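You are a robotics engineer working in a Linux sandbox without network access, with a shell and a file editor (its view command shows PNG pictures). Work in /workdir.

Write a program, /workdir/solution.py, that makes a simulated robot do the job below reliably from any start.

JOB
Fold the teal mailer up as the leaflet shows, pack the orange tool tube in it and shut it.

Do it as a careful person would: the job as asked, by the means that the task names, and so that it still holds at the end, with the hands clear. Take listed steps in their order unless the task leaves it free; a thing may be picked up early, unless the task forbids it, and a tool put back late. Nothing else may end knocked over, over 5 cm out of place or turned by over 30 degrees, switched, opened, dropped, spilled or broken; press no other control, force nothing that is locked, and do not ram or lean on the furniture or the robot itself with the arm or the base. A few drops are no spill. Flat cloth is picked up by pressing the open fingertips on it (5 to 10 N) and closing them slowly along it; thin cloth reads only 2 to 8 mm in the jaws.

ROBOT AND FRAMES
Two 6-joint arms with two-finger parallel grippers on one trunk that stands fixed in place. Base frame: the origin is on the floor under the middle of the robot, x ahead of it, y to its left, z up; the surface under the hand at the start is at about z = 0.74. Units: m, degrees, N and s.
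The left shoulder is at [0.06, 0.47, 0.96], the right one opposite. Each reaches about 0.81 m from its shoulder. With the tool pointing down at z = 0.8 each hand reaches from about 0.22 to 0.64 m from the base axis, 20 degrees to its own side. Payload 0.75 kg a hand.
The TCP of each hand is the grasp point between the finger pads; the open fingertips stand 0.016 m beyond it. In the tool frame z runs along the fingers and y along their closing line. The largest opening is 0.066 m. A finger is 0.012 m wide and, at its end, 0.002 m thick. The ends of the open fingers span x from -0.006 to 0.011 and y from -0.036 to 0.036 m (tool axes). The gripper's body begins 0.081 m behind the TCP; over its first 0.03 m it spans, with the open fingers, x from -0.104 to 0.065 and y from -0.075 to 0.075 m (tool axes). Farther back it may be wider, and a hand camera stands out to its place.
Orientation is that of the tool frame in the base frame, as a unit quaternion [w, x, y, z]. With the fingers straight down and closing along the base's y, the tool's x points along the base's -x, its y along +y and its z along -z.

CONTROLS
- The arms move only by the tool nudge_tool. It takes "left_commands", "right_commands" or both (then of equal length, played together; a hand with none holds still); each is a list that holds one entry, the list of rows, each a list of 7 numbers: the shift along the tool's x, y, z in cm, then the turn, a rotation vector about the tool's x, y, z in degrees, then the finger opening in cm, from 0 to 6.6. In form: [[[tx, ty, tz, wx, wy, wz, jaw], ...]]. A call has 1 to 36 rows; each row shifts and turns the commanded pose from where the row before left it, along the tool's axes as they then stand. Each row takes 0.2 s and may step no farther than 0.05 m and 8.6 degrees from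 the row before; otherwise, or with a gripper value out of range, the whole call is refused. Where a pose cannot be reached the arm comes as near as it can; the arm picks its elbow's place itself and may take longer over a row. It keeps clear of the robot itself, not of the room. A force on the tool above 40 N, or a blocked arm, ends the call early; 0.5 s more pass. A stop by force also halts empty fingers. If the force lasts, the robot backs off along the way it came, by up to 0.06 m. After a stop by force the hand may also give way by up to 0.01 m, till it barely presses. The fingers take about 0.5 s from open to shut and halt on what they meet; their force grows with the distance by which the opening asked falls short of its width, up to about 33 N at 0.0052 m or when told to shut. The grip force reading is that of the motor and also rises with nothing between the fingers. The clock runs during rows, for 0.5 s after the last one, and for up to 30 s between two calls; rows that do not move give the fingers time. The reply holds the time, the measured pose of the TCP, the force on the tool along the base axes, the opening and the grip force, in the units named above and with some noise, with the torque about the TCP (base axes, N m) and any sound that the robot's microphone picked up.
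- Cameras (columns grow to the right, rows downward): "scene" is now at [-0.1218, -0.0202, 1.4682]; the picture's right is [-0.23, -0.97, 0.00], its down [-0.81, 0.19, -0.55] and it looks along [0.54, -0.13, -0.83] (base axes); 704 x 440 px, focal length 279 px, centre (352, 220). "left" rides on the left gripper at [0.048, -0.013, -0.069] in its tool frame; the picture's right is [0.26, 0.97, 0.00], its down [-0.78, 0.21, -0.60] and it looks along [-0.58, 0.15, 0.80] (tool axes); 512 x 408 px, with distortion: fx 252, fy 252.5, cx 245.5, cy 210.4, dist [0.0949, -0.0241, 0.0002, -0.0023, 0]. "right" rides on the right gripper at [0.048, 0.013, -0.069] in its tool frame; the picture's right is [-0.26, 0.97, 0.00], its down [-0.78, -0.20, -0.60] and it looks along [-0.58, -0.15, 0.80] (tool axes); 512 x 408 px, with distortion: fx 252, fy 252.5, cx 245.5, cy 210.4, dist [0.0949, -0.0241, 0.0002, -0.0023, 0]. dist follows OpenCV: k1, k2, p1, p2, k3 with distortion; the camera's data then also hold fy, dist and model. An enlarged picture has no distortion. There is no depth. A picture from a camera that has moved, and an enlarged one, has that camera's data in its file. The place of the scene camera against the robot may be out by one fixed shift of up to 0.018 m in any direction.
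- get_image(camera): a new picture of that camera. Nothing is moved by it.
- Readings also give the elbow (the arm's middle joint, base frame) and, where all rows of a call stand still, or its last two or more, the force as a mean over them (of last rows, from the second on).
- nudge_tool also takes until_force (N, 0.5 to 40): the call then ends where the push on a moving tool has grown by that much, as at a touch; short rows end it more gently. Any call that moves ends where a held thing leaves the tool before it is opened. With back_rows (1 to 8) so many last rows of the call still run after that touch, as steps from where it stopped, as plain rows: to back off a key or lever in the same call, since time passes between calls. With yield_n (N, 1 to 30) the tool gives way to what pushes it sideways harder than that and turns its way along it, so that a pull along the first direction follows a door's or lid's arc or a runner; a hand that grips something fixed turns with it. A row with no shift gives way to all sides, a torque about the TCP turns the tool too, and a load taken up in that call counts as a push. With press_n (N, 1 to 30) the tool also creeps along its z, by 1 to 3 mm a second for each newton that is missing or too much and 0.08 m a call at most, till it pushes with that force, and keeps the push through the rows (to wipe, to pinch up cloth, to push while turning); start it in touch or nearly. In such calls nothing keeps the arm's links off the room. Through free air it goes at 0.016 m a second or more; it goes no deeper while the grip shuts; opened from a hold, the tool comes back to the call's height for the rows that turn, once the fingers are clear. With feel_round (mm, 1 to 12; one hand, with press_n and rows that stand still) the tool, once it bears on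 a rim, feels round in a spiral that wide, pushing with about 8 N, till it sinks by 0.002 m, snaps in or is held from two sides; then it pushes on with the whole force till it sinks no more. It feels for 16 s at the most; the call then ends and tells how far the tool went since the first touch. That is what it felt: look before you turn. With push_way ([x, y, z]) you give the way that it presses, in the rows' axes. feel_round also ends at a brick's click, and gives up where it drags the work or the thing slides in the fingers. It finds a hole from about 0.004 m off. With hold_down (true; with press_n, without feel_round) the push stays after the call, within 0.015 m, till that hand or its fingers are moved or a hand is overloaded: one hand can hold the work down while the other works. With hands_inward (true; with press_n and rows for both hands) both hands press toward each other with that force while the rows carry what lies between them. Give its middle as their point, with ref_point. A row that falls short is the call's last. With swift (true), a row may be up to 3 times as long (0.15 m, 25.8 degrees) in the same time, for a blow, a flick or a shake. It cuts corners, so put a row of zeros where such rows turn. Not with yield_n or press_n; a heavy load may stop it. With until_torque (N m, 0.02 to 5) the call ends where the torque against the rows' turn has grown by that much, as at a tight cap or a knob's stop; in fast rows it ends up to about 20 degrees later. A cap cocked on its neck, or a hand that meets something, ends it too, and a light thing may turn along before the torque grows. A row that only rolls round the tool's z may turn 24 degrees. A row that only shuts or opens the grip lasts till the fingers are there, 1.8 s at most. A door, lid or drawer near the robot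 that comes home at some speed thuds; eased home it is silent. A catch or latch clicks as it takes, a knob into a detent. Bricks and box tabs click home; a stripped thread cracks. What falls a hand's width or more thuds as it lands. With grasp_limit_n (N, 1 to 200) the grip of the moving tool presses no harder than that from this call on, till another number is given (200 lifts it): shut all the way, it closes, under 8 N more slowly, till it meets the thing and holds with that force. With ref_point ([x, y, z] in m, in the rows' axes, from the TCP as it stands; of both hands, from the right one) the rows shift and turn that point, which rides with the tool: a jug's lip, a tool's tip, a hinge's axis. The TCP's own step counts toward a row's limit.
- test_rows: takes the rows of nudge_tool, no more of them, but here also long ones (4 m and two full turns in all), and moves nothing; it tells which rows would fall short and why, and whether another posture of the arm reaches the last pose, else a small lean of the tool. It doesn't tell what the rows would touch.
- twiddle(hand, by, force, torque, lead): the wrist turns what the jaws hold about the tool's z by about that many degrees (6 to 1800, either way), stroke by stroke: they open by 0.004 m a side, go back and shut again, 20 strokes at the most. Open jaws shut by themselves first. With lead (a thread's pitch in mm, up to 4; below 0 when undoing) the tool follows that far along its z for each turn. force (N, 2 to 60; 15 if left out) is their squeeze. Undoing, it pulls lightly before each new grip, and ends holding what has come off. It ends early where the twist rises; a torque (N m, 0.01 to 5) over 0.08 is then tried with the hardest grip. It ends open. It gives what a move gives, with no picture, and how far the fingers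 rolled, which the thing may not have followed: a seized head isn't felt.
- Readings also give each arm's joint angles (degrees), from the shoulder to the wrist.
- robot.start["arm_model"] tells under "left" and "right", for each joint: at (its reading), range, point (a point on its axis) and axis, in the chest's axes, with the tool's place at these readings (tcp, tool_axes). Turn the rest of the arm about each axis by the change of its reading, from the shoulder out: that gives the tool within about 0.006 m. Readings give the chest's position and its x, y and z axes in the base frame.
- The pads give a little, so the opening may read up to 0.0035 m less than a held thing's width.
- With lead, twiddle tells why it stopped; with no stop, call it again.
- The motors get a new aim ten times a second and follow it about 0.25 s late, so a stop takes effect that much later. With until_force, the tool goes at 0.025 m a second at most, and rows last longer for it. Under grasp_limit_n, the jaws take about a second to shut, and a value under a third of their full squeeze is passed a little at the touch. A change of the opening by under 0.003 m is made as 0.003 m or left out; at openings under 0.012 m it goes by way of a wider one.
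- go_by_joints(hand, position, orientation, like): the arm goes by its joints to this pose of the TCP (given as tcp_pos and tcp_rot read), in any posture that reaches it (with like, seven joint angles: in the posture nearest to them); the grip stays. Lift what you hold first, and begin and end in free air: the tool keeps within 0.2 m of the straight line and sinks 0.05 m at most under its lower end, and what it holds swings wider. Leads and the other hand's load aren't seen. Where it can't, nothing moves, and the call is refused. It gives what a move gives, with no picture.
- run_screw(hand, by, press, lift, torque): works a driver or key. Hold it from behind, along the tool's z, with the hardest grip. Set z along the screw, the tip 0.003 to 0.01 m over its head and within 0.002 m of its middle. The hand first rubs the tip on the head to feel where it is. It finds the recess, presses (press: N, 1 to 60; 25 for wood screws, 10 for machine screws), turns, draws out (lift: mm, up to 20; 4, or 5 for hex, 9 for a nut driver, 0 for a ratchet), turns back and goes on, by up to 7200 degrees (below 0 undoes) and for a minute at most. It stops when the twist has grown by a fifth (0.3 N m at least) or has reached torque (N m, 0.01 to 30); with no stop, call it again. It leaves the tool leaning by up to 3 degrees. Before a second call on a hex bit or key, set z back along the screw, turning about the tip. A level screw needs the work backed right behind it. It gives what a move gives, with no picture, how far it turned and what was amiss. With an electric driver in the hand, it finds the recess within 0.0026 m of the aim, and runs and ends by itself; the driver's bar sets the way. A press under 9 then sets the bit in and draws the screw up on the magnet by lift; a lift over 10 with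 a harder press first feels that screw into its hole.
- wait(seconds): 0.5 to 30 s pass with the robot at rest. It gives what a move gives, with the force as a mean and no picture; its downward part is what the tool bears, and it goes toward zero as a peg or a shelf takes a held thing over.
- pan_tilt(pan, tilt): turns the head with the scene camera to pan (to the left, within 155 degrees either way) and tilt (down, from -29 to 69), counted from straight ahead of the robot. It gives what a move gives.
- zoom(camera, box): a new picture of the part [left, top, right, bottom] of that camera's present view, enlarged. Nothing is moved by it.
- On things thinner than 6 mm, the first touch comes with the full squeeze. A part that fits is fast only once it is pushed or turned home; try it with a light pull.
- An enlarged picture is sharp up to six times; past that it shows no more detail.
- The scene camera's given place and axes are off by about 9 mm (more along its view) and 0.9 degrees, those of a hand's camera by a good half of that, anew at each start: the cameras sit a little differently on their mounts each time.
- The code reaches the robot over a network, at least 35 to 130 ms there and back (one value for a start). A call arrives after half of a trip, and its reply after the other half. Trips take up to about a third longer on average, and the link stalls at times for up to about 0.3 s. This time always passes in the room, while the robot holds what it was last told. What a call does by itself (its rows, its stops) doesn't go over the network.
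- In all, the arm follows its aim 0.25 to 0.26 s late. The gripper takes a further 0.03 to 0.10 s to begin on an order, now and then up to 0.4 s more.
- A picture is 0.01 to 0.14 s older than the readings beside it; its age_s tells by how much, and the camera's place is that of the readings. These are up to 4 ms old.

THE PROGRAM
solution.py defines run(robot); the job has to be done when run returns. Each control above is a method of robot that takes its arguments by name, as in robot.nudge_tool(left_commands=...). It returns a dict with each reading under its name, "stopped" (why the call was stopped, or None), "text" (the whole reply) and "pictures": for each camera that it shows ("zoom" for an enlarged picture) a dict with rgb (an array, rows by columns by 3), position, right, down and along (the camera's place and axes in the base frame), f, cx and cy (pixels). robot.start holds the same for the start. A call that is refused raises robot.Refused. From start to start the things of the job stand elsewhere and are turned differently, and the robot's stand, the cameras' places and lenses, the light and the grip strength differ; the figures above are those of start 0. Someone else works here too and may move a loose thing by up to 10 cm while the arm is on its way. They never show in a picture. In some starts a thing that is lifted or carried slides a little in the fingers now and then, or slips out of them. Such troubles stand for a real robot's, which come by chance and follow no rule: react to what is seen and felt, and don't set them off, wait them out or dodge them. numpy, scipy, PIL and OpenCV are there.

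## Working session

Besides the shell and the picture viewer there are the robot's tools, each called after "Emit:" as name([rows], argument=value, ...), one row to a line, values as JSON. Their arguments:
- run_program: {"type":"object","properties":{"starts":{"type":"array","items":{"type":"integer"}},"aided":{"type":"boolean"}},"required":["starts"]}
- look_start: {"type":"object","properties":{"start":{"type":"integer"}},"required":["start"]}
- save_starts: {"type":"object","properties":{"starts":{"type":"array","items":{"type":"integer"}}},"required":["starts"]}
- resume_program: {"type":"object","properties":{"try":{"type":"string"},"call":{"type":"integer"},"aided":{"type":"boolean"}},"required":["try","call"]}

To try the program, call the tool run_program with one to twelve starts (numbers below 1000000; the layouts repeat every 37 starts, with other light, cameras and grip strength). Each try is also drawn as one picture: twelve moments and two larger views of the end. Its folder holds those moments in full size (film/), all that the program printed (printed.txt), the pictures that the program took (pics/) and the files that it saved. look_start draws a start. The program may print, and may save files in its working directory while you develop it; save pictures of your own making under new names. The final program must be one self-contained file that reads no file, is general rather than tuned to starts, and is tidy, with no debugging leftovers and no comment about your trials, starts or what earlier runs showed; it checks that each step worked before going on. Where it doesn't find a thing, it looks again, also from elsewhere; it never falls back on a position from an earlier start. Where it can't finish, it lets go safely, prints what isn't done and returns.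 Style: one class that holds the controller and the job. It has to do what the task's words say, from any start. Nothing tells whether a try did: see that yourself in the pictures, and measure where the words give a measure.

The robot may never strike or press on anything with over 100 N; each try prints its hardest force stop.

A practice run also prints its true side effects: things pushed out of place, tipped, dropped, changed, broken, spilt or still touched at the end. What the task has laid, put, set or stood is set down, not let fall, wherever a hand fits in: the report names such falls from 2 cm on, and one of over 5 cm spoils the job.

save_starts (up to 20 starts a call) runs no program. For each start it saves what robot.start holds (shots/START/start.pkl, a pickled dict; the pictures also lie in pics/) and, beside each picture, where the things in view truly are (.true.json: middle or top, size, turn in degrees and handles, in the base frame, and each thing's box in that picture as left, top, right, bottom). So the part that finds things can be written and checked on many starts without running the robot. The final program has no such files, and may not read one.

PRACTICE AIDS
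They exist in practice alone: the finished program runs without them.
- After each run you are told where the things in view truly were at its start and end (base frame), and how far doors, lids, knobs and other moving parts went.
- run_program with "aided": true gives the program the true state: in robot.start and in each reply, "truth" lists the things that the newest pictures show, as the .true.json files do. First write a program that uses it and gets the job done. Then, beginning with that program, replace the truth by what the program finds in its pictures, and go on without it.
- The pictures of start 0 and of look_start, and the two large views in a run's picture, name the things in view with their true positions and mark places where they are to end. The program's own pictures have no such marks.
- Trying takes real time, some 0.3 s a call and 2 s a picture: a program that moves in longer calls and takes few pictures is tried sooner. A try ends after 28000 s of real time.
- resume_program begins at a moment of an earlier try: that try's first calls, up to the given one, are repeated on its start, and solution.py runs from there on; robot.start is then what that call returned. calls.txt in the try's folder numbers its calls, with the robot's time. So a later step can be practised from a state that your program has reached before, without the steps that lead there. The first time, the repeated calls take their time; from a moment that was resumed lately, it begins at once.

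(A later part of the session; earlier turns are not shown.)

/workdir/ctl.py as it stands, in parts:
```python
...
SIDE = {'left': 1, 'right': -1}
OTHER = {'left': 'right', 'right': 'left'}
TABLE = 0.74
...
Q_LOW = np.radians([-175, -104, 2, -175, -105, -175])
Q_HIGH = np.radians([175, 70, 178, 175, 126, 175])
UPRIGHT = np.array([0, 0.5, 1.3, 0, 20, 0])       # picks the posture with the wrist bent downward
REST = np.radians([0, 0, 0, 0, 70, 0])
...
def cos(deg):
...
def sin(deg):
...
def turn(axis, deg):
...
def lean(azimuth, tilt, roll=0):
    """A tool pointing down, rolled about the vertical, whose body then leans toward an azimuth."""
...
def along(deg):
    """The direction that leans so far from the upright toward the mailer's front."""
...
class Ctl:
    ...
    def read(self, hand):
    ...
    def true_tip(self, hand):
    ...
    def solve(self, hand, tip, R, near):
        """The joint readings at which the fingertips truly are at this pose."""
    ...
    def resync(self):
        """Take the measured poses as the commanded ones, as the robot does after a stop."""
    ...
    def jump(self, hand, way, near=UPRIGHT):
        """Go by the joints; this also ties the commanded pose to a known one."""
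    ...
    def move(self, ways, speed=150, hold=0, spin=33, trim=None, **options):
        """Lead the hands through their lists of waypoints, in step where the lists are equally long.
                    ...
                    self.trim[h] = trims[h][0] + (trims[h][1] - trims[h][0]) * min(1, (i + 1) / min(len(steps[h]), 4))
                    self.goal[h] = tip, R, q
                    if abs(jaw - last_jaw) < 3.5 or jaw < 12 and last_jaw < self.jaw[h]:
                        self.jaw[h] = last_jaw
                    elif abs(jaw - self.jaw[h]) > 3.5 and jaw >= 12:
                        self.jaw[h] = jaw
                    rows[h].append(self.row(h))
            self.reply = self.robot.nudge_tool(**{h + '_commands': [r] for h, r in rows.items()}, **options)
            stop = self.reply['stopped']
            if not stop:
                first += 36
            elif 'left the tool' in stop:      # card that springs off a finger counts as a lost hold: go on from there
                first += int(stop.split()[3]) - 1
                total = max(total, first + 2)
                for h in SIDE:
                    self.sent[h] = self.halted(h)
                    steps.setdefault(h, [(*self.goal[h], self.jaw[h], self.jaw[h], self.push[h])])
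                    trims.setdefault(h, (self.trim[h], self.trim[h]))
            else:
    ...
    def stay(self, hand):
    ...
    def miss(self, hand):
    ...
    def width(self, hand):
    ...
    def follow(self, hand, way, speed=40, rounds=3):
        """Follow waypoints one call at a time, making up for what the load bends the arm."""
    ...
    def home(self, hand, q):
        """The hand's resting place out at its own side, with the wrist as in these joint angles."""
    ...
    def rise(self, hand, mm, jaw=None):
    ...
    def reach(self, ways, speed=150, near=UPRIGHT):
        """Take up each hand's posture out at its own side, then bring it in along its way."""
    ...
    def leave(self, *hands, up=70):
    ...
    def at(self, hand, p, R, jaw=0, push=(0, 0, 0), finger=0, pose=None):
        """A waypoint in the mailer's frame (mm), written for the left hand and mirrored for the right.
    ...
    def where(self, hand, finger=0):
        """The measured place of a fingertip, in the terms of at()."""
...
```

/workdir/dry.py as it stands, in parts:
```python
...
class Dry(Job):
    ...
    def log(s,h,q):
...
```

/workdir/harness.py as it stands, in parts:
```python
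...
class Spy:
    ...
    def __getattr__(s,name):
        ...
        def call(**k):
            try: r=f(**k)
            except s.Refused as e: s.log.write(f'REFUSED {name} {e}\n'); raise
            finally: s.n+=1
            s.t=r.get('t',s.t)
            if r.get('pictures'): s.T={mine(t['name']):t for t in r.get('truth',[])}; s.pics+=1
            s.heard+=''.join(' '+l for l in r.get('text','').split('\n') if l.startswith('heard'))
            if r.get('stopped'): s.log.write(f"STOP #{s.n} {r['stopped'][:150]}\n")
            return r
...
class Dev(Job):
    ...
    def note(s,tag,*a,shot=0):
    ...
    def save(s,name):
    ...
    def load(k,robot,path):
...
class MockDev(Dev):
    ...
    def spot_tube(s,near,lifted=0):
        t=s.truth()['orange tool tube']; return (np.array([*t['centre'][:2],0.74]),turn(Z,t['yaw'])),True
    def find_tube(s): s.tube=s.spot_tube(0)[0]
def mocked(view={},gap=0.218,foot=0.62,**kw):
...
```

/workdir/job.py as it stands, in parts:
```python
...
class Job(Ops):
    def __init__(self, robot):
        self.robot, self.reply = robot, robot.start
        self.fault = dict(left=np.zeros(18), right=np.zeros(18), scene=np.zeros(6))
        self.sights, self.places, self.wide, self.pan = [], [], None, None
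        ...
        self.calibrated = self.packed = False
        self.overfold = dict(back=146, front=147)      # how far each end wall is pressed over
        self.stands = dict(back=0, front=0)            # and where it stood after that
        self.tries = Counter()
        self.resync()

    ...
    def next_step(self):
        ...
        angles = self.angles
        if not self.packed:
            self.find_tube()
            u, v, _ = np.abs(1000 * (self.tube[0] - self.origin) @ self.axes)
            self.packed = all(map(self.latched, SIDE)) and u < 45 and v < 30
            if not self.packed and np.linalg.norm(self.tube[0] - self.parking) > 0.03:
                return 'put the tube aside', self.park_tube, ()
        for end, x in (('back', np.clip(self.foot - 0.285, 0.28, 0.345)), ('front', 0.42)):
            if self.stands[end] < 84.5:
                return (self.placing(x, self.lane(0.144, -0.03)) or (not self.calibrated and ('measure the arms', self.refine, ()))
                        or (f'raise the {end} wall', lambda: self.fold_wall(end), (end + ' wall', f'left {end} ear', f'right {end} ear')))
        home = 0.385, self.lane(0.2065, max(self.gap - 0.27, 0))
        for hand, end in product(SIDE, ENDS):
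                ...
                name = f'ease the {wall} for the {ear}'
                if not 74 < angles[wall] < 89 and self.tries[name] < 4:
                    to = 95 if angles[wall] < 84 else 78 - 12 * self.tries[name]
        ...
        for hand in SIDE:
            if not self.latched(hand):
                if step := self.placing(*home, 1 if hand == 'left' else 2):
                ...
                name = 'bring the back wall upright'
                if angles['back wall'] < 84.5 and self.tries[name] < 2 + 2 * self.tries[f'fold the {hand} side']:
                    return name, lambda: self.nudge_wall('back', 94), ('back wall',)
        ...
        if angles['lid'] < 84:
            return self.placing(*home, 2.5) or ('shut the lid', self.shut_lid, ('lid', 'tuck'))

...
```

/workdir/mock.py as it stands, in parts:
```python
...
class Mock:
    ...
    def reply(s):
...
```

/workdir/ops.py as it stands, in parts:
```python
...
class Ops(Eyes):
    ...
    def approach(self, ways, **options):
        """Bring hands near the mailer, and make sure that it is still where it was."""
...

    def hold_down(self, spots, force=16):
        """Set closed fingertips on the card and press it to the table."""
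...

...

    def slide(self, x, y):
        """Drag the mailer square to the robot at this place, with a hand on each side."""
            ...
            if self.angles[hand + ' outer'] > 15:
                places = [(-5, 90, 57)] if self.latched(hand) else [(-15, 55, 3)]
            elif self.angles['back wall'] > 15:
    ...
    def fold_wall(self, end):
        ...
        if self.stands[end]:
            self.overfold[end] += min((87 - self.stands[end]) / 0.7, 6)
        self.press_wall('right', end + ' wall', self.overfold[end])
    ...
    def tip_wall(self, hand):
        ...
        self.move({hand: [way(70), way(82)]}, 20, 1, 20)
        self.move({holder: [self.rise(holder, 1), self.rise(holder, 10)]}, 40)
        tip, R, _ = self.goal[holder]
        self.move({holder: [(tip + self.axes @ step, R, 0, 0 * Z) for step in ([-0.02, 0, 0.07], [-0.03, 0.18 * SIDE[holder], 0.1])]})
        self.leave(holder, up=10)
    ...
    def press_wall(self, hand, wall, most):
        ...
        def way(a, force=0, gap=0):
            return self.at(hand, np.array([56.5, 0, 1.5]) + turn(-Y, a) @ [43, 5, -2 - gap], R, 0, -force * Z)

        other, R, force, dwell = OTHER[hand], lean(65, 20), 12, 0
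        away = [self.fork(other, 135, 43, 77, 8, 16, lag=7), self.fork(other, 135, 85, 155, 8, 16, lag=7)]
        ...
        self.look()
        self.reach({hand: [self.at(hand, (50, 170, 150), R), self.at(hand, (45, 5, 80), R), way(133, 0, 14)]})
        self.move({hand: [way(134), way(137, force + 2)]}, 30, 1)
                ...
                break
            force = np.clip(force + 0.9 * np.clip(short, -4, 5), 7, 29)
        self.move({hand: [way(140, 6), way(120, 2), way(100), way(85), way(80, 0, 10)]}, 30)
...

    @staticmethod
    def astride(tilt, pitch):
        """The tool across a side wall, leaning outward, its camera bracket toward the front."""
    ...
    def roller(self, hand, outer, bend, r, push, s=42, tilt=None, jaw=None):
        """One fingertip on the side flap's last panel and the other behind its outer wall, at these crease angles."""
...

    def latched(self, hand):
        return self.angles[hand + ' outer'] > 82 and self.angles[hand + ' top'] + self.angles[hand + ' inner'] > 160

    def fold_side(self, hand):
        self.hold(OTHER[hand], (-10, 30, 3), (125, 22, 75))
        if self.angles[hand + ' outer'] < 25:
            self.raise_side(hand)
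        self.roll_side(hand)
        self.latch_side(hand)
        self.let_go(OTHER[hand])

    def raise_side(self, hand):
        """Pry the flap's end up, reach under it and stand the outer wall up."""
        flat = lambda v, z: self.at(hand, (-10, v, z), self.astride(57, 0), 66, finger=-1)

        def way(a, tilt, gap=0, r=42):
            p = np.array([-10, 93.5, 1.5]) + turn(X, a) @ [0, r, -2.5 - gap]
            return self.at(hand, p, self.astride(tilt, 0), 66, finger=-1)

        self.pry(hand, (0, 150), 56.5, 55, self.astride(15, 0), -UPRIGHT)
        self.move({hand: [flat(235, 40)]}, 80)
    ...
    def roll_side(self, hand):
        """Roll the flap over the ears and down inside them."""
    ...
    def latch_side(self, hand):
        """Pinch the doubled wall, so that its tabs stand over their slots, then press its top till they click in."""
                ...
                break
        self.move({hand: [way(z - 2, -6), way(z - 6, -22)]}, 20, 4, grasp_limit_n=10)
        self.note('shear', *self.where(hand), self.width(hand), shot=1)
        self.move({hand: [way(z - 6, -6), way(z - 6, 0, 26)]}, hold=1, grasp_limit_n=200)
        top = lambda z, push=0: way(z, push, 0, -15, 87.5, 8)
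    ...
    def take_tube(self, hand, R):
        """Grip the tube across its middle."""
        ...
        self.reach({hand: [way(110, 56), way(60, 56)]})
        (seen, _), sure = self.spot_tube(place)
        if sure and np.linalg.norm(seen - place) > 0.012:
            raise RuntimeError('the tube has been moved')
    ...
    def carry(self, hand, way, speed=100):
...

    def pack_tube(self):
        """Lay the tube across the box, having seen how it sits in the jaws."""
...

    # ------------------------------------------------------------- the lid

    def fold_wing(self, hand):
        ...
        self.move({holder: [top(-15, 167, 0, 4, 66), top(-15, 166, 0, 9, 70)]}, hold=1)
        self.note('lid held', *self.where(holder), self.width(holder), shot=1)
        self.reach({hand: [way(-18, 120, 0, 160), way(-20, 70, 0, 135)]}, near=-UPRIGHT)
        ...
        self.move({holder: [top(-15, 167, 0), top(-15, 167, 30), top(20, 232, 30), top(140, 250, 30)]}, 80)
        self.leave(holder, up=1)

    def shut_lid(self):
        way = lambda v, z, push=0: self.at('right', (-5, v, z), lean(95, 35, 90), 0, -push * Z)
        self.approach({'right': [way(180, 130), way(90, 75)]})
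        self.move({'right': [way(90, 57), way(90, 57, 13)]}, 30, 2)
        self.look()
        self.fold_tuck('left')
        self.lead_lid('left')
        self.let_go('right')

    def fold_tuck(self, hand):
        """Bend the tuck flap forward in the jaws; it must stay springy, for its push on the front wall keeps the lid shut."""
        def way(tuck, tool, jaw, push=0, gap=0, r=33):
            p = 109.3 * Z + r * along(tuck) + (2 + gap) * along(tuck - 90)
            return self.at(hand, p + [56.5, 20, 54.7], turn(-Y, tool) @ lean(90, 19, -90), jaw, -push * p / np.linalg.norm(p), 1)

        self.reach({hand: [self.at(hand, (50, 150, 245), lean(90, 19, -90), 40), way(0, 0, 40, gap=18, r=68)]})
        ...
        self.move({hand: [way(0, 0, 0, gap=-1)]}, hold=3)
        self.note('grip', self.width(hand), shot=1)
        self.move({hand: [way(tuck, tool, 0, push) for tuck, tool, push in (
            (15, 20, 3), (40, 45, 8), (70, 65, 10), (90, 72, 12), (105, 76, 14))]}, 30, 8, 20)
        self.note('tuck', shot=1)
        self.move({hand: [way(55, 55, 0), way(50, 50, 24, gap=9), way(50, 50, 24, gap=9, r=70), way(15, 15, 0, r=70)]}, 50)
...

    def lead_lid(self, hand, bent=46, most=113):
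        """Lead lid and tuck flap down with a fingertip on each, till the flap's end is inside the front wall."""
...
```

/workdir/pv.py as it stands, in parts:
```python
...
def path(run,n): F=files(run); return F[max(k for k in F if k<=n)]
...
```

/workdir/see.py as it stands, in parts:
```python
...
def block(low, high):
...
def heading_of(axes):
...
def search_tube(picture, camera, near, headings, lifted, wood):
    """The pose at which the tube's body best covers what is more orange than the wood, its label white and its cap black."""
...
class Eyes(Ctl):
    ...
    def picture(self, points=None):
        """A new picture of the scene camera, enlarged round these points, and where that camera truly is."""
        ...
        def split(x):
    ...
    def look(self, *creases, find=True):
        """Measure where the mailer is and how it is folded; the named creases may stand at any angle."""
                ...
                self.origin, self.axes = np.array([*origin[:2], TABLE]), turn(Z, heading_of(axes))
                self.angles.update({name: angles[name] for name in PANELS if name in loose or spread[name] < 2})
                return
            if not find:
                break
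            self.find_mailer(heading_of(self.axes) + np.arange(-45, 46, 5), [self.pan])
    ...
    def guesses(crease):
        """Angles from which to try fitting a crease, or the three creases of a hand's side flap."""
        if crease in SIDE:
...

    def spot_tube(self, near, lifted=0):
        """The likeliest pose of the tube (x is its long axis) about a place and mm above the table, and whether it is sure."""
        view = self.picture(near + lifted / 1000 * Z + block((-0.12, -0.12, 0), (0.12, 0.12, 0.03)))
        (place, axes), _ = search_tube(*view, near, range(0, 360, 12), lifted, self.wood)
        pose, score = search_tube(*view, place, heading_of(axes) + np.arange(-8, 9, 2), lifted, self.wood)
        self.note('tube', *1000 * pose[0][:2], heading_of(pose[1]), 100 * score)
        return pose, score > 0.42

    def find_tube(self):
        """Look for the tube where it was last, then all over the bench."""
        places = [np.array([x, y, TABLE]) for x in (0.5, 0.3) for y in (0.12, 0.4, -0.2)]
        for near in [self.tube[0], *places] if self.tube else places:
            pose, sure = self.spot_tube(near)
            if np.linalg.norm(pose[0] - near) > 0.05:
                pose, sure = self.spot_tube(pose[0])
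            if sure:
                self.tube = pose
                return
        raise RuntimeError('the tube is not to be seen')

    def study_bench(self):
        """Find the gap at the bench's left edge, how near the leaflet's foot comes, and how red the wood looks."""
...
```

```bash
cd /workdir && K="bw fw lo lt li lfe lbe" ./lg.sh 059_start9 350 470 'sweep|pry|under| up |free' | grep -v "look" | cut -c1-135; echo;  K="bw fw lo lt li lfe lbe" ./lg.sh 059_start12 310 560 'sweep|pry|under| up |free|roll (58|74)' | grep -v "look" | cut -c1-135 | head -50
```

```text
#350 STEP bring the back wall upright
#361 pushed 58.6 75.6 39.5 | bw=92 fw=86 lbe=92 lfe=91 M[-4 -4 0] 1 lerr[2 4 -2] rerr[-3 2 2]
#368 STEP fold the left side
#381 pried | bw=86 fw=86 lbe=92 lfe=91 li=20 lt=34 M[-2 -6 0] -0 rerr[1 0 3]
#393 roll 58 28 -26.1 127.3 95.1 rerr[1 0 4]
#395 roll 74 48 -27.1 85.7 95.3 | bw=86 fw=86 lbe=92 lfe=91 li=9 lo=86 lt=19 M[-1 -5 0] -0 rerr[1 0 3]
#397 roll 85 75 -27.9 52.4 78.7 | bw=86 fw=86 lbe=92 lfe=91 li=17 lo=90 lt=50 M[-1 -5 0] -0 lerr[-2 -3 1] rerr[1 0 3]
#399 roll 87 110 -27.2 46.9 48.9 | bw=86 fw=85 lbe=100 lfe=97 li=17 lo=91 lt=86 M[-1 -5 0] -0 rerr[2 0 3]
STOP #400 stopped in row 4 (left hand): the held thing left the tool; the commanded pose is now the measured one
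#402 roll 87 140 -27.1 57.3 28.4 | bw=86 fw=86 lbe=92 lfe=93 li=40 lo=90 lt=95 M[-1 -5 0] -0 rerr[1 0 4]
STOP #403 stopped in row 3 (left hand): the held thing left the tool; the commanded pose is now the measured one
#405 roll 88 158 -26.1 68.9 22.2 | bw=86 fw=86 lbe=90 lfe=90 li=56 lo=90 lt=98 M[0 -5 0] -0 rerr[2 0 4]
#407 pinch -26 86.4 21.5 19 | bw=86 fw=86 lbe=89 lfe=89 li=74 lo=89 lt=89 M[0 -5 0] -0 lerr[0 -4 2] rerr[2 0 4]
#409 pinch -26 87.5 22 17.2 | bw=86 fw=86 lbe=89 lfe=89 li=84 lo=89 lt=83 M[0 -5 0] -0 rerr[2 0 4]
#411 pinch -26.1 91 23.6 9.6 | bw=86 fw=86 lbe=90 lfe=90 li=109 lo=90 lt=70 M[0 -5 0] -0 rerr[2 1 4]
#413 shear -27.2 91.3 12.1 9.4 | bw=86 fw=86 lbe=90 lfe=90 li=98 lo=90 lt=82 M[0 -5 0] -0 lerr[-1 1 -5] rerr[2 0 4] heard: click, click
#416 open | bw=88 fw=88 lbe=90 lfe=90 li=97 lo=90 lt=83 M[0 -5 0] -0 rerr[2 0 4]
#418 seated -14.8 89.7 57.2 | bw=88 fw=88 lbe=90 lfe=90 li=86 lo=90 lt=95 M[0 -5 0] -0 rerr[2 0 4]
#424 STEP fold the left side
#432 roll 58 28 -24.5 127.1 96.1 rerr[-1 2 4]
#434 roll 74 48 -27.4 86.3 96.3 | bw=88 fw=88 lbe=90 lfe=90 li=86 lo=90 lt=94 M[-3 -5 0] 0 rerr[-1 2 4]
#436 roll 85 75 -28 52.6 79.5 | bw=88 fw=88 lbe=90 lfe=90 li=86 lo=90 lt=93 M[-3 -5 0] 0 lerr[-2 -3 2] rerr[-1 2 4]
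#438 roll 87 110 -28.4 47.6 49.7 | bw=88 fw=88 lbe=90 lfe=90 li=86 lo=90 lt=93 M[-3 -5 0] 0 rerr[-1 2 4]
#440 roll 87 140 -26.9 58.4 28.7 | bw=88 fw=88 lbe=90 lfe=90 li=87 lo=90 lt=92 M[-3 -5 0] 0 rerr[-1 2 4]
#442 roll 88 158 -26.2 67.6 22.3 | bw=88 fw=88 lbe=90 lfe=90 li=88 lo=90 lt=92 M[-3 -5 0] 0 rerr[0 2 4]
STOP #443 stopped in row 2 (right hand): the force on the tool passed its limit at 40 N (the readings are from after the stop); the com
#449 STEP fold the left side
#457 roll 58 28 -23.6 125.8 96.3 lerr[2 -3 3] rerr[0 2 4]
#459 roll 74 48 -25.1 84.1 95.2 | bw=88 fw=88 lbe=90 lfe=90 li=88 lo=90 lt=92 M[-2 -5 0] 0 lerr[1 -4 0] rerr[0 2 4]
#461 roll 85 75 -26.5 51.7 79.4 | bw=88 fw=88 lbe=90 lfe=90 li=88 lo=90 lt=91 M[-2 -5 0] 0 lerr[-1 -4 2] rerr[0 2 4]
#463 roll 87 110 -25.3 46.8 50.1 | bw=88 fw=88 lbe=90 lfe=90 li=88 lo=90 lt=91 M[-2 -5 0] 0 rerr[0 2 4]
#465 roll 87 140 -25.1 58.1 29.4 | bw=88 fw=88 lbe=90 lfe=90 li=88 lo=90 lt=91 M[-2 -5 0] 0 rerr[0 1 4]
#467 roll 88 158 -24.4 68 22.9 | bw=88 fw=88 lbe=90 lfe=90 li=88 lo=90 lt=91 M[-2 -5 0] 0 lerr[1 -1 4] rerr[0 1 4]
#469 pinch -23.8 90.3 19.2 8.8 | bw=88 fw=88 lbe=90 lfe=90 li=89 lo=90 lt=92 M[-2 -6 0] 0 rerr[1 1 4]

#314 STEP ease the front wall for the left front ear
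#325 pushed 58.7 73.6 42.2 | bw=81 fw=78 lbe=92 lfe=-27 M[-1 3 0] 1 lerr[3 2 1]
#332 STEP fold the left front ear
#353 pinched 57.4 74.2 27.4 4.8 | bw=81 fw=88 lbe=92 lfe=172 M[-1 3 0] 0
#359 STEP fold the right back ear
#380 pinched 56.4 74 27.4 4.8 | bw=83 fw=86 lbe=92 lfe=92 M[0 3 0] 0
#386 STEP fold the right front ear
#407 pinched 57.3 74.3 27.6 5 | bw=81 fw=89 lbe=92 lfe=92 M[0 3 0] 0
#413 STEP bring the back wall upright
#424 pushed 59.6 75.2 40.1 | bw=92 fw=87 lbe=92 lfe=92 M[-2 4 0] 1 lerr[3 3 -2]
#431 STEP fold the left side
#444 pried | bw=88 fw=87 lbe=92 lfe=92 li=38 lt=19 M[0 3 0] 0 rerr[0 1 4]
#460 roll 85 75 -27.7 53.8 78.3 | bw=88 fw=87 lbe=92 lfe=92 li=37 lo=90 lt=33 M[0 4 0] 0 rerr[0 1 4]
#462 roll 87 110 -26.9 48.7 50.4 | bw=87 fw=87 lbe=93 lfe=93 li=40 lo=91 lt=66 M[0 4 0] 0 rerr[0 1 4]
STOP #463 stopped in row 4 (left hand): the held thing left the tool; the commanded pose is now the measured one
#465 roll 87 140 -26.1 58.8 29.3 | bw=87 fw=87 lbe=93 lfe=94 li=36 lo=91 lt=98 M[0 4 0] 0 rerr[1 1 4]
STOP #466 stopped in row 3 (left hand): the held thing left the tool; the commanded pose is now the measured one
#468 roll 88 158 -24.5 71.5 21.2 | bw=87 fw=87 lbe=93 lfe=93 li=59 lo=90 lt=98 M[1 3 0] 0 rerr[1 0 4]
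#470 pinch -24.7 88.1 21.1 18.6 | bw=87 fw=87 lbe=89 lfe=89 li=83 lo=89 lt=83 M[0 3 0] 0 rerr[1 1 4]
#472 pinch -25 90.3 22 14.2 | bw=87 fw=87 lbe=89 lfe=89 li=97 lo=89 lt=74 M[0 3 0] 0 rerr[1 1 4]
#474 pinch -24.9 92.6 22.5 8.8 | bw=87 fw=87 lbe=90 lfe=90 li=109 lo=90 lt=72 M[0 3 1] 0 rerr[1 1 4]
#476 shear -27.9 92.7 6.3 9.2 | bw=87 fw=87 lbe=90 lfe=90 li=98 lo=90 lt=82 M[0 3 0] 0 lerr[-2 3 -11] rerr[1 1 4] heard: click, click
#479 open | bw=88 fw=88 lbe=90 lfe=90 li=97 lo=90 lt=82 M[0 4 0] 0 rerr[1 1 3]
#481 seated -15.9 87.3 53.9 | bw=88 fw=88 lbe=90 lfe=90 li=90 lo=90 lt=90 M[0 4 0] 0 rerr[1 1 3]
#487 STEP fold the left side
#499 roll 85 75 -28.8 53.4 78.2 | bw=88 fw=88 lbe=90 lfe=90 li=88 lo=90 lt=91 M[0 3 0] 0 lerr[-3 -2 1] rerr[1 0 3]
#501 roll 87 110 -27.8 48.4 49.7 | bw=88 fw=88 lbe=90 lfe=90 li=88 lo=90 lt=91 M[0 3 0] 0 rerr[1 0 3]
#503 roll 87 140 -26.5 59.5 29.6 | bw=88 fw=88 lbe=90 lfe=90 li=89 lo=90 lt=90 M[0 3 0] 0 rerr[1 0 3]
#505 roll 88 158 -25.5 68.6 23.1 | bw=88 fw=88 lbe=90 lfe=90 li=89 lo=90 lt=90 M[0 3 0] 1 lerr[0 0 4]
#507 pinch -24.7 91.3 20.1 8.8 | bw=88 fw=88 lbe=90 lfe=90 li=89 lo=90 lt=91 M[1 2 0] 1 rerr[2 -1 4]
#509 shear -27.9 91.6 4.6 9.4 | bw=88 fw=88 lbe=90 lfe=90 li=89 lo=90 lt=92 M[1 2 0] 1 lerr[-2 2 -8] rerr[2 0 4]
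#512 open | bw=88 fw=88 lbe=90 lfe=90 li=90 lo=89 lt=90 M[1 2 0] 1 rerr[2 0 4]
#514 seated -15.9 87.5 55.8 | bw=88 fw=88 lbe=90 lfe=90 li=86 lo=90 lt=95 M[1 2 0] 1 rerr[2 0 4]
#520 STEP fold the left side
#532 roll 85 75 -29.4 53 78.3 | bw=88 fw=88 lbe=90 lfe=90 li=85 lo=90 lt=94 M[0 4 0] 1 lerr[-3 -2 1] rerr[0 1 3]
#534 roll 87 110 -28.1 49.1 50.2 | bw=88 fw=88 lbe=90 lfe=90 li=85 lo=90 lt=94 M[0 3 0] 1 rerr[0 1 3]
#536 roll 87 140 -26.8 59.6 29.8 | bw=88 fw=88 lbe=90 lfe=90 li=86 lo=90 lt=93 M[0 3 0] 1 rerr[0 1 3]
#538 roll 88 158 -25.8 68.5 22.9 | bw=88 fw=88 lbe=90 lfe=90 li=86 lo=90 lt=93 M[0 3 0] 1 lerr[0 0 4]
#540 pinch -25.1 91.6 19.2 9 | bw=88 fw=88 lbe=90 lfe=90 li=87 lo=90 lt=94 M[1 2 0] 1 rerr[1 0 4]
#542 shear -27 91.9 4.5 9.4 | bw=88 fw=88 lbe=90 lfe=90 li=86 lo=90 lt=94 M[1 2 0] 1 lerr[-1 2 -8] rerr[1 0 4]
#545 open | bw=88 fw=88 lbe=90 lfe=90 li=87 lo=90 lt=92 M[1 3 0] 1 rerr[1 0 4]
#547 seated -17.3 86.4 53.1 | bw=88 fw=88 lbe=90 lfe=90 li=85 lo=90 lt=94 M[1 3 0] 1 lerr[-2 -1 -3] rerr[2 0 3]
#553 STEP slide the mailer
```

```bash
cd /workdir && K="bw lbe" ./lg.sh 059_start3 88 102 | cut -c1-135; sed -n '96,99p' runs/059_start3/calls.txt | cut -c1-200; grep -h -c "click" runs/059_start*/log.txt; grep -h "heard" runs/059_start*/log.txt | sed -E 's/^(#[0-9]+) [0-9]+s ([a-z]+).*(heard.*)/\1 \2 \3/' | tr '\n' ';'; K="lo" ./lg.sh 059_start12 553 641 | grep -E "STEP|look" | cut -c1-80 | tail -12
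```

```text
#90 look 346 -8 1 sh0.91 M[-2 -2 0] -1 |
#93 look 346 -8 1 sh0.91 M[-2 -2 -1] -1 |
STOP #97 stopped in row 5 (right hand): the force on the tool passed its limit at 40 N (the readings are from after the stop); the comm
#102 look 346 -10 -0 sh0.91 M[-2 -2 -1] 0 |
96 162.5 s nudge_tool
97 164.1 s nudge_tool
98 166.2 s nudge_tool
99 169.0 s nudge_tool
1
2
0
2
#476 shear heard: click, click;#426 shear heard: click, click;#519 seated heard: click, click;#413 shear heard: click, click;#566 seated heard: click, click;#606 STEP fold the left side
#609 look 387 2 -1 sh0.76 M[0 3 0] 1 | lo=89
#612 look 387 2 -1 sh0.73 M[0 3 -1] 1 | lo=89
#621 look 377 -12 -1 sh0.86 M[0 3 0] 1 | lo=89
#622 STEP slide the mailer
#626 look 378 -11 -1 sh0.82 M[-1 3 1] 0 | lo=89
#630 look 386 11 -0 sh0.82 M[-1 2 0] 0 | lo=90
#632 look 388 7 -1 sh0.82 M[0 2 -1] 1 | lo=90
#634 look 389 3 -1 sh0.82 M[-1 2 0] 1 | lo=90
#636 look 387 2 -0 sh0.80 M[-1 2 -1] 0 | lo=90
#640 look 387 1 -0 sh0.82 M[0 3 0] 0 | lo=89
#641 STEP fold the left side
```

```bash
cd /workdir && ls runs/059_start9/film | tail -3; python - <<'E'
from PIL import Image
import glob
i=Image.open('runs/059_start9/film.png'); print(i.size); w,h=i.size; i.crop((0,int(h*.62),w,h)).resize((1100,int(1100*h*.38/w))).save('m.png')
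E
```

```text
09_994s.png
10_1164s.png
11_1251s.png
(1280, 1000)
```

View /workdir/m.png

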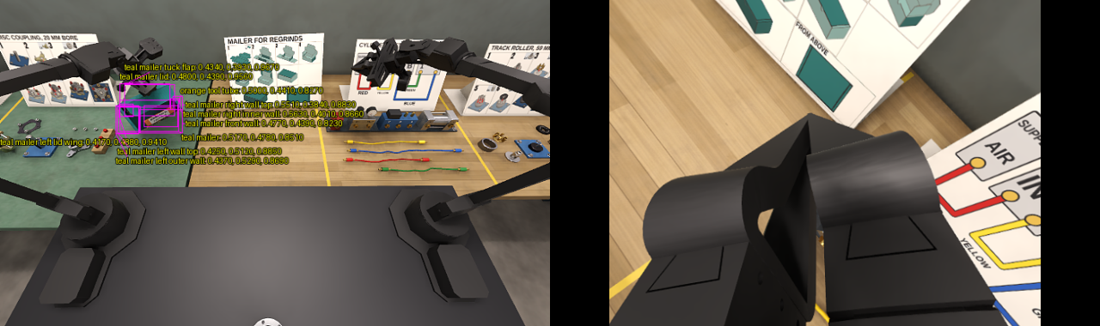

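```bash
cd /workdir && cat dry.py | head -50; cat > t23.py <<'E'
from harness import *
s=Dev.load(None,'runs/059_start12/c641.pkl') if os.path.exists('runs/059_start12/c641.pkl') else Dev.load(None,'runs/059_start12/c640.pkl')
print(np.degrees(s.fault['left'][:6]),np.degrees(s.fault['right'][:6]))
import ctl; ctl.Q_HIGH[3]=4; ctl.Q_LOW[3]=-4
for h in SIDE:
  for y in (0,.045):
    s.origin=np.array([.385,y,.74]); s.axes=np.eye(3)
    for tilt,pitch,yaw in((5,11,0),(8,11,0),(5,15,0),(5,11,4),(5,11,-4)):
        print(h,y,tilt,pitch,yaw,*[np.degrees(s.solve(h,*s.at(h,(-26,90,z),turn(Z,yaw)@s.astride(tilt,pitch))[:2],-UPRIGHT)).round()[3:].astype(int) for z in(20,70)])
E
OMP_NUM_THREADS=1 python t23.py
```

```text
"""kinematic dry run: joint margins of each op over poses and faults"""
from harness import *
import ctl,inspect,collections
ctl.Q_LOW[:]=-9; ctl.Q_HIGH[:]=9
class Null:
    Refused=KeyError
    def wait(s,**k): pass
class Dry(Job):
    def __init__(s,x,y,h,fault):
        s.fault=fault; s.origin=np.array([x,y,TABLE]); s.axes=turn(Z,h); s.end=1; s.angles=dict(FLAT); s.robot=Null(); s.jaw={k:0 for k in SIDE}; s.push={k:0*Z for k in SIDE}; s.goal={}; s.rec=[]; s.w=2.5
        for k in SIDE: s.jump(k,s.home(k,REST))
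    def log(s,h,q):
        f=[x.function for x in inspect.stack(0)[2:7] if x.function not in('move','reach','follow','leave','approach','let_go','carry','hold_down','jump')][0]; s.rec.append((f,h,np.degrees(q)))
    def jump(s,h,way,near=UPRIGHT): s.goal[h]=(*way[:2],s.solve(h,*way[:2],near)); s.log(h,[s.goal[h][2]])
    def move(s,ways,speed=150,hold=0,spin=33,**k):
        for h,st in s.plan(ways,max(speed,150),spin).items(): s.log(h,[s.goal[h][2]]+[a[2] for a in st]); s.goal[h]=st[-1][:3]; s.jaw[h]=st[-1][4]; s.push[h]=st[-1][5]
    def joints(s,h): return s.goal[h][2]
    def width(s,h): return s.w if s.jaw[h]<1 else s.jaw[h]
    def note(s,*a,**k): pass
    def look(s,*c):
        for n in c:
            if 'ear' in n: s.angles[n]=15
            elif 'wall' in n: s.angles[n]=145
            else: s.angles[n+' inner']=12
    def spot_tube(s,near,*a,**k): return (near,s.axes),True
def ops_(s,name):
    if name=='pack': s.w=25; s.tube=np.array([.49,np.random.choice([.35,.41]),.74]),turn(Z,np.random.uniform(0,360)); return s.pack_tube()
    a=name.split()
    if a[0]=='nudge': s.angles[a[1]+' wall']=int(a[2]); return s.nudge_wall(a[1],int(a[3]))
    if a[0]=='fold_ear': s.angles[f'{a[1]} {a[2]} ear']=-25
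    getattr(s,a[0])(*a[1:])
def test(name,xs,ys,n=14,hh=4):
    rng=np.random.default_rng(1); W=collections.defaultdict(list); bad=[]
    for i in range(n):
        x,y,h=xs[i%2],ys[i//2%2],hh*(1 if i//4%2 else -1); s=Dry(x,y,h,{k:rng.normal(size=18)*ARM_DOUBT*0.8 for k in SIDE})
        try: ops_(s,name)
        except RuntimeError as e: bad.append((x,y,h,s.rec[-1][0],str(e)[4:9]))
        for f,hand,q in s.rec: W[f,hand].append([q[:,2].min(),abs(q[:,3]).max(),abs(q[:,5]).max(),q[:,4].min(),q[:,4].max(),abs(np.diff(q,axis=0)).max() if len(q)>1 else 0,q[:,1].max(),x,y,h,abs(q[:,4]).min()])
    t=''
    for k,v in W.items():
        v=np.array(v); c=[('q3',0,v[:,0].argmin(),v[:,0].min()<30),('q4',1,v[:,1].argmax(),v[:,1].max()>168),('q6',2,v[:,2].argmax(),v[:,2].max()>168),('q5',3,v[:,3].argmin(),v[:,3].min()<-100),('q5',4,v[:,4].argmax(),v[:,4].max()>120),('step',5,v[:,5].argmax(),v[:,5].max()>30),('q2',6,v[:,6].argmax(),v[:,6].max()>66),('|q5|',10,v[:,10].argmin(),v[:,10].min()<14)]
        e=' '.join(f'{n_}={v[i,j]:.0f}@{v[i,7]:.2f},{v[i,8]:.2f},{v[i,9]:.0f}' for n_,j,i,b in c if b)
        if e: t+=f'\n    {k[0]} {k[1]}: {e}'
    print(name,f'BAD {len(bad)} {bad[:3]}' if bad else 'ok',t)
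if __name__=='__main__':
    A=sys.argv[1:]
    for name,xs,ys in [('fold_wall back',(.27,.37),(-.02,.02)),('fold_wall front',(.41,.43),(-.02,.02))]+[(n,(.375,.395),(-.006,.048)) for n in ('nudge back 91 70','nudge front 91 70','nudge back 80 100','nudge front 80 100','fold_ear left back','fold_ear left front','fold_ear right back','fold_ear right front','fold_side left','fold_side right','fold_wing left','fold_wing right','pack','shut_lid')]:
        if not A or any(a in name for a in A): test(name,xs,ys,8)
[-0.008  0.283  0.198 -0.607  0.403  1.361] [ 0.326 -0.508 -0.404 -2.839  1.483  0.33 ]
left 0 5 11 0 [168 -60 -41] [168 -66 -43]
left 0 8 11 0 [165 -57 -38] [166 -63 -40]
left 0 5 15 0 [165 -65 -39] [166 -71 -41]
left 0 5 11 4 [167 -59 -45] [168 -65 -47]
left 0 5 11 -4 [168 -61 -38] [169 -68 -39]
left 0.045 5 11 0 [167 -56 -37] [168 -63 -38]
left 0.045 8 11 0 [164 -53 -33] [165 -60 -35]
left 0.045 5 15 0 [165 -61 -35] [166 -67 -36]
left 0.045 5 11 4 [167 -55 -40] [168 -62 -42]
left 0.045 5 11 -4 [168 -57 -33] [169 -64 -35]
right 0 5 11 0 [-165  -62   40] [-165  -68   41]
right 0 8 11 0 [-162  -58   37] [-163  -65   39]
right 0 5 15 0 [-162  -66   38] [-163  -72   40]
right 0 5 11 4 [-164  -60   43] [-165  -67   45]
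right 0 5 11 -4 [-165  -63   36] [-166  -69   38]
right 0.045 5 11 0 [-165  -67   44] [-166  -73   46]
right 0.045 8 11 0 [-163  -63   42] [-163  -69   43]
right 0.045 5 15 0 [-162  -71   43] [-163  -77   44]
right 0.045 5 11 4 [-165  -65   48] [-165  -71   49]
right 0.045 5 11 -4 [-165  -68   41] [-166  -74   42]
```

```bash
cd /workdir && cat > ed.py <<'E'
def sub(f,a,b):
    s=open(f).read(); assert s.count(a)==1,(f,a,s.count(a)); open(f,'w').write(s.replace(a,b))
def between(f,a,b,new):
    s=open(f).read(); assert s.count(a)==1,(f,a,s.count(a)); i=s.index(a); j=s.index(b,i) if b else len(s); open(f,'w').write(s[:i]+new+s[j:])
E
python - <<'E'
from ed import *
sub('ctl.py','''            stop = self.reply['stopped']
''','''            stop = self.reply['stopped']
            self.clicks += self.reply['text'].partition('heard:')[2].count('click')
''')
between('see.py','''        """Angles from which to try fitting''','''    def spot_tube''','''        """Angles from which to try fitting a crease, the lid with its flap, or the three creases of a hand's side."""
        if crease in SIDE:
            return [{crease + ' outer': outer, crease + ' top': bend, crease + ' inner': bend}
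                    for outer, bend in [(90, 90), *product(range(0, 73, 18), range(0, 61, 15))]]
        if crease == 'lid':
            return [{'lid': lid, 'tuck': tuck} for lid, tuck in [(91, 89), (80, 96), (70, 102), (0, 0), *product(range(0, 71, 14), (45, 70))]]
        return [{crease: angle} for angle in range(-45 if 'ear' in crease else 0, 110, 12)]

''')
sub('see.py','''or spread[name] < 2})
''','''or spread[name] < 2})
                for hand in filter(self.rolled, SIDE):
                    self.angles.update({hand + ' top': 92, hand + ' inner': 87})
''')
sub('see.py','''    @staticmethod
    def guesses(crease):''','''    def rolled(self, hand):
        """A side wall stays upright only when its flap is down inside the ears."""
        return self.angles[hand + ' outer'] > 83

    @staticmethod
    def guesses(crease):''')
between('see.py','''    def spot_tube''','''    def study_bench''','''    def spot_tube(self, near, lifted=0):
        """The likeliest pose of the tube (x is its long axis) about a place and mm above the table, or None."""
        view = self.picture(near + lifted / 1000 * Z + block((-0.12, -0.12, 0), (0.12, 0.12, 0.03)))
        (place, axes), _ = search_tube(*view, near, range(0, 360, 12), lifted, self.wood)
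        pose, score = search_tube(*view, place, heading_of(axes) + np.arange(-8, 9, 2), lifted, self.wood)
        self.note('tube', *1000 * pose[0][:2], heading_of(pose[1]), 100 * score)
        return pose if score > (0.28 if np.linalg.norm(pose[0] - near) < 0.035 else 0.42) else None

    def find_tube(self):
        """Look for the tube where it was last, then all over the bench."""
        places = [np.array([x, y, TABLE]) for x in (0.5, 0.3) for y in (0.12, 0.4, -0.2)]
        for near in [self.tube[0], *places] if self.tube else places:
            pose = self.spot_tube(near)
            if pose and np.linalg.norm(pose[0] - near) > 0.05:
                pose = self.spot_tube(pose[0])
            if pose:
                self.tube = pose
                return
        raise RuntimeError('the tube is not to be seen')

''')
sub('ops.py','''        (seen, _), sure = self.spot_tube(place)
        if sure and np.linalg.norm(seen - place) > 0.012:''','''        seen = self.spot_tube(place)
        if seen and np.linalg.norm(seen[0] - place) > 0.012:''')
between('ops.py','''    def pack_tube(self):''','''    # ------------------------------------------------------------- the lid''','''    def in_box(self, u, v, z, jaw=0):
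        return self.at('left', (u, v, z), lean(170, 12, -90), jaw)

    def pack_tube(self):
        """Bring the tube over the box, and see how it sits in the jaws before it goes in."""
        self.take_tube('left', lean(0, 0, heading_of(self.tube[1]) % 180 - 180))
        self.carry('left', [self.rise('left', 15), self.in_box(-30, 290, 40), self.in_box(-35, 230, 90), self.in_box(-25, 0, 90)])
        tip = self.true_tip('left')[0]
        seen = self.spot_tube(np.array([*tip[:2], TABLE]), 1000 * (tip[2] - TABLE) - 11)
        self.look()
        slip = np.clip(1000 * (tip - seen[0]) @ self.axes[:, 1], -40, 40) if seen else 0
        self.note('offset', slip)
        v = slip if abs(slip) > 15 else 0
        self.carry('left', [self.in_box(-20, v, 80), self.in_box(-9, v, 35)], 60)
        self.lay_tube(v)

    def centre_tube(self):
        """Shift the tube to the middle of the box, where the lid's wings pass its ends."""
        u, v, _ = 1000 * (self.tube[0] - self.origin) @ self.axes
        self.approach({'left': [self.in_box(-40, 170, 130, 38), self.in_box(-30, v, 100, 38)]})
        self.move({'left': [self.in_box(u - 3, v, 65, 38), self.in_box(u, v, 17, 38)]}, 50, 1)
        self.move({'left': [self.in_box(u, v, 17)]}, hold=3)
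        self.carry('left', [self.in_box(u, v, 23), self.in_box(-9, 0, 23)], 30)
        self.lay_tube(0, 17)

    def lay_tube(self, v, z=14):
        self.carry('left', [self.in_box(-9, v, z)], 30)
        self.tube = self.origin, self.axes
        self.note('down', *self.where('left'), shot=1)
        self.move({'left': [self.in_box(-9, v, z, 33)]}, hold=2)
        self.move({'left': [self.in_box(-12, v, 65, 33), self.in_box(-30, 0, 100, 33), self.in_box(-40, 170, 130, 33)]}, 100)
        self.leave('left', up=10)

''')
between('ops.py','''    def hold_down(self''','''    def slide(self''','''    def hold_down(self, spots, force):
        """Set closed fingertips on the card, and press from the height at which they touch it."""
        way = lambda h, up, push=0: self.at(h, spots[h][0] + up * Z, spots[h][1], 0, -push * Z)
        self.approach({h: [way(h, 87), way(h, 60)] for h in spots})
        self.move({h: [way(h, 11)] for h in spots}, 100, 1)
        self.move({h: [way(h, 0, 7)] for h in spots}, 30, 2)
        if force > 7:
            self.move({h: [way(h, np.clip(self.where(h)[2] - spots[h][0][2] - 1, -3, 4), force)] for h in spots}, hold=1)

    def hold(self, hand, spot, leaning, force=15):
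        self.hold_down({hand: (spot, lean(*leaning))}, force)
        self.holder = hand
        self.look()

    def let_go(self, *hands):
        self.move({h: [self.rise(h, 1), self.rise(h, 10)] for h in hands}, 40)
        self.holder = None
        self.leave(*hands)

    def back_off(self):
        """Open the jaws a little and draw each hand back along its fingers, then home; the one that holds goes last."""
        self.resync()
        for hand in sorted(SIDE, key=lambda h: h == self.holder):
            tip, R, q = self.goal[hand]
            if np.linalg.norm(tip - self.home(hand, q)[0]) > 0.04:
                jaw = min(self.width(hand) + 25, 66) if self.width(hand) > 1 else 0
                ways = {hand: [(tip + 0.002 * Z, R, jaw, 0 * Z), (tip + 0.01 * Z - 0.06 * R[:, 2], R, jaw, 0 * Z)]}
                if self.holder == OTHER[hand]:
                    ways[self.holder] = [(*self.stay(self.holder)[:3], -8 * Z)]
                try:
                    self.move(ways, 50)
                    self.leave(hand, up=60)
                except (RuntimeError, self.robot.Refused):
                    self.jump(hand, self.home(hand, REST))
        self.holder = None

''')
sub('ops.py',"if self.latched(hand) else","if self.rolled(hand) else")
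between('ops.py','''    def latched(self, hand):''','''    def raise_side''','''    def fold_side(self, hand):
        self.hold(OTHER[hand], (-10, 30, 3), (125, 22, 75))
        clicks = self.clicks
        if self.rolled(hand):
            self.reach({hand: [self.at(hand, (-26, v, z), self.astride(5, 11), 30) for v, z in ((190, 130), (90, 75))]}, near=-UPRIGHT)
            self.move({hand: [self.at(hand, (-26, 90, 23), self.astride(5, 11), 30)]}, 60)
        else:
            if self.angles[hand + ' outer'] < 25:
                self.raise_side(hand)
            else:
                self.reach({hand: [self.roller(hand, 25, 16, 0, (0, 0), s=75, tilt=60, jaw=50)]}, near=-UPRIGHT)
            self.roll_side(hand)
        self.latch_side(hand)
        self.tabs[hand] += self.clicks - clicks
        self.let_go(OTHER[hand])

''')
sub('ops.py',"way(z - 6, -22)]}, 20, 4, grasp_limit_n=10)","way(z - 5, -17)]}, 20, 3, grasp_limit_n=10)")
sub('ops.py',"self.move({hand: [way(z - 6, -6), way(z - 6, 0, 26)]}","self.move({hand: [way(z - 5, -6), way(z - 5, 0, 26)]}")
sub('ops.py',"turn(-Y, a) @ [43, 5, -2 - gap]","turn(-Y, a) @ [43, 22, -2 - gap]")
sub('ops.py',"self.at(hand, (45, 5, 80), R)","self.at(hand, (45, 22, 80), R)")
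sub('ops.py',"lean(65, 20), 12, 0","lean(65, 20), 12 if wall == 'back wall' else 8, 0")
sub('ops.py',"np.clip(short, -4, 5), 7, 29)","np.clip(short, -4, 5), 3, 27)")
sub('ops.py',"min((87 - self.stands[end]) / 0.7, 6)","min(87 - self.stands[end], 3)")
sub('ops.py','''        self.move({holder: [self.rise(holder, 1), self.rise(holder, 10)]}, 40)
''','''        self.move({holder: [self.rise(holder, 1), self.rise(holder, 10)]}, 40)
        self.holder = None
''')
sub('ops.py','''        self.note('lid held',''','''        if self.width(holder) < 1:
            raise RuntimeError('the lid is not in the jaws')
        self.holder = holder
        self.note('lid held',''')
sub('ops.py','''        self.leave(holder, up=1)
''','''        self.holder = None
        self.leave(holder, up=1)
''')
between('ops.py','''    def shut_lid(self):''','''    def fold_tuck''','''    def shut_lid(self):
        self.hold('right', (-5, 90, 57), (95, 35, 90), 13)
        self.look('lid')
        lid, tuck = self.angles['lid'], self.angles['tuck']
        if lid < 15 and tuck < 30:
            self.fold_tuck('left')
            self.lead_lid('left', 0, 46)
        else:
            self.reach({'left': [self.at('left', (-10, v, 230), lean(90, 25, -90), 60) for v in (150, -10)]})
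            if lid < 62:
                self.lead_lid('left', lid, tuck)
        self.press_lid('left')
        self.let_go('right')

''')
sub('ops.py','''        self.note('grip', self.width(hand), shot=1)
        self.move({hand: [way(tuck''','''        self.note('grip', self.width(hand), shot=1)
        if self.width(hand) < 1:
            raise RuntimeError('the tuck flap is not in the jaws')
        self.move({hand: [way(tuck''')
between('ops.py','''    def lead_lid(self''',None,'''    def on_lid(self, hand, p, tilt, jaw, push, finger):
        """A fingertip's corner at p from the lid's crease, the tool leaning so far to the front."""
        side = np.interp(tilt, (0, 22), (30, 8))
        return self.at(hand, p + [56.5, -10, 54.7] + 5.3 * sin(side) * along(tilt), turn(-Y, tilt) @ lean(90, side, -90), jaw, push, finger)

    def lead_lid(self, hand, start, bent):
        """Lead lid and tuck flap down with a fingertip on each, till the flap's end is inside the front wall."""
        def way(lid, tuck, push=0, gap=0, spare=0, r=35):
            lid = max(lid, start)
            tilt = np.clip(max(lid + tuck / 2 - 90, start - 20), 0, 28)
            p = 109.3 * along(lid) + r * along(lid + tuck) + (1.5 + gap) * along(lid + tuck - 90)
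            jaw = min((p @ along(lid + 90) + 1.5) / cos(lid - tilt) - 1.4 + spare, 66)
            return self.on_lid(hand, p + 0.8 * along(tilt + 90), tilt, jaw, -push * p / np.linalg.norm(p), -1)

        self.move({hand: [way(0, bent - 25, gap=6, spare=20, r=66), way(0, bent - 18, gap=6, spare=20, r=40)]}, 60)
        for a in ((3, bent + 4, 1, 0, 14, 40), (6, max(66, bent + 8), 2, 0, 12, 40), (8, 84, 4, 0, 10, 38), (8, 100, 4, 0, 5),
                  (12, 108, 4), (22, 108, 4), (33, 108, 4), (44, 110, 4), (54, 113, 4), (61, 113, 4), (67, 111, 4, 0, 0, 33),
                  (71, 109, 4, 0, 0, 30), (74, 106, 4, 0, 0, 25)):
            self.follow(hand, [way(*a)], rounds=0 if a[0] < 50 else 1)
            self.note('shut', *a[:2], self.width(hand), shot=a[0] in (8, 33) or a[0] > 50)
            if a[0] > 50 and self.miss(hand) > 12:
                raise RuntimeError('the tuck flap has missed the box')

    def press_lid(self, hand):
        for a, force in ((76, 2), (84, 4), (90, 9)):
            way = self.on_lid(hand, 86 * along(a) + 2 * along(a - 90), 28, 60, force * along(a + 90), 1)
            self.move({hand: [way]}, 30, 1 if a < 90 else 10, trim=0.5)
            self.note('shut', a, shot=1)
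            if self.true_tip(hand)[0][2] - way[0][2] > 0.014:
                raise RuntimeError('the lid is stuck')
        self.move({hand: [self.rise(hand, 1), self.rise(hand, 50)]}, 40)
        self.leave(hand)
''')
sub('job.py',"dict(back=146, front=147) ","dict(back=148, front=153) ")
sub('job.py','''        self.tries = Counter()
''','''        self.holder = None                             # the hand that holds the mailer down
        self.clicks, self.tabs, self.tries = 0, Counter(), Counter()
''')
between('job.py','''        if not self.packed:
            self.find_tube()''','''        for end, x in''','''        if not self.packed:
            self.find_tube()
            u, v, _ = np.abs(1000 * (self.tube[0] - self.origin) @ self.axes)
            if all(map(self.rolled, SIDE)) and u < 45 and v < 30:
                if v > 6.5 and self.tries['centre the tube'] < 3:
                    return 'centre the tube', self.centre_tube, ()
                self.packed = True
            elif np.linalg.norm(self.tube[0] - self.parking) > 0.03:
                return 'put the tube aside', self.park_tube, ()
''')
sub('job.py',"if self.stands[end] < 84.5:","if self.stands[end] < (83 if end == 'back' else 85):")
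sub('job.py',"if not 74 < angles[wall] < 89 and","if not 74 < angles[wall] < 89.5 and")
sub('job.py',"            if not self.latched(hand):","            if not self.rolled(hand) or self.tabs[hand] < 2 and self.tries[f'fold the {hand} side'] < 3:")
sub('job.py',"if angles['back wall'] < 84.5 and","if angles['back wall'] < 85.5 and")
sub('job.py',"self.shut_lid, ('lid', 'tuck'))","self.shut_lid, ('lid',))")
sub('harness.py',"        return (np.array([*t['centre'][:2],0.74]),turn(Z,t['yaw'])),True" if 0 else "turn(Z,t['yaw'])),True","turn(Z,t['yaw']))")
sub('harness.py',"s.tube=s.spot_tube(0)[0]","s.tube=s.spot_tube(0)")
sub('harness.py','''            if r.get('stopped'):''','''            for h in SIDE:
                F=np.array(r.get(h+'_contact_force',[0]))
                if np.linalg.norm(F)>31: s.log.write(f"#{s.n} {s.t:.0f}s FORCE {h[0]} {F.round().astype(int)}\\n")
            if r.get('stopped') and 'left the tool' not in r['stopped']:''')
sub('dry.py',"return (near,s.axes),True","return (near,s.axes)")
sub('dry.py',"s.w=2.5\n","s.w=2.5; s.clicks=0; s.tabs=Counter(); s.stands=dict(back=0,front=0); s.overfold=dict(back=148,front=153)\n")
sub('dry.py',"            else: s.angles[n+' inner']=12","            elif n!='lid': s.angles[n+' inner']=12")
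sub('dry.py',"    a=name.split()\n","    a=name.split()\n    if a[0]=='centre': s.w=25; s.tube=s.origin+[-.01,.015,0],s.axes; return s.centre_tube()\n    if a[0]=='relid': s.angles.update(lid=int(a[1]),tuck=70); return s.shut_lid()\n    if a[0]=='reside': s.angles[a[1]+' outer']=int(a[2]); return s.fold_side(a[1])\n")
sub('dry.py',"'pack','shut_lid')","'pack','shut_lid','centre','relid 40','relid 58','relid 70','reside left 50','reside right 50','reside left 90','reside right 90')")
E
OMP_NUM_THREADS=1 python dry.py fold_wall pack lid centre reside
```

```text
fold_wall back ok 
fold_wall front ok 
pack ok 
shut_lid ok 
centre ok 
relid 40 ok 
relid 58 ok 
relid 70 ok 
reside left 50 ok 
    roll_side left: q4=169@0.38,-0.01,-4
    latch_side left: q4=170@0.38,-0.01,-4
reside right 50 ok 
    roll_side right: q4=173@0.40,0.05,4
    latch_side right: q4=174@0.40,0.05,4
reside left 90 ok 
    fold_side left: q4=171@0.38,-0.01,-4
    latch_side left: q4=170@0.38,-0.01,-4
reside right 90 ok 
    fold_side right: q4=175@0.40,0.05,4
    latch_side right: q4=174@0.40,0.05,4
```

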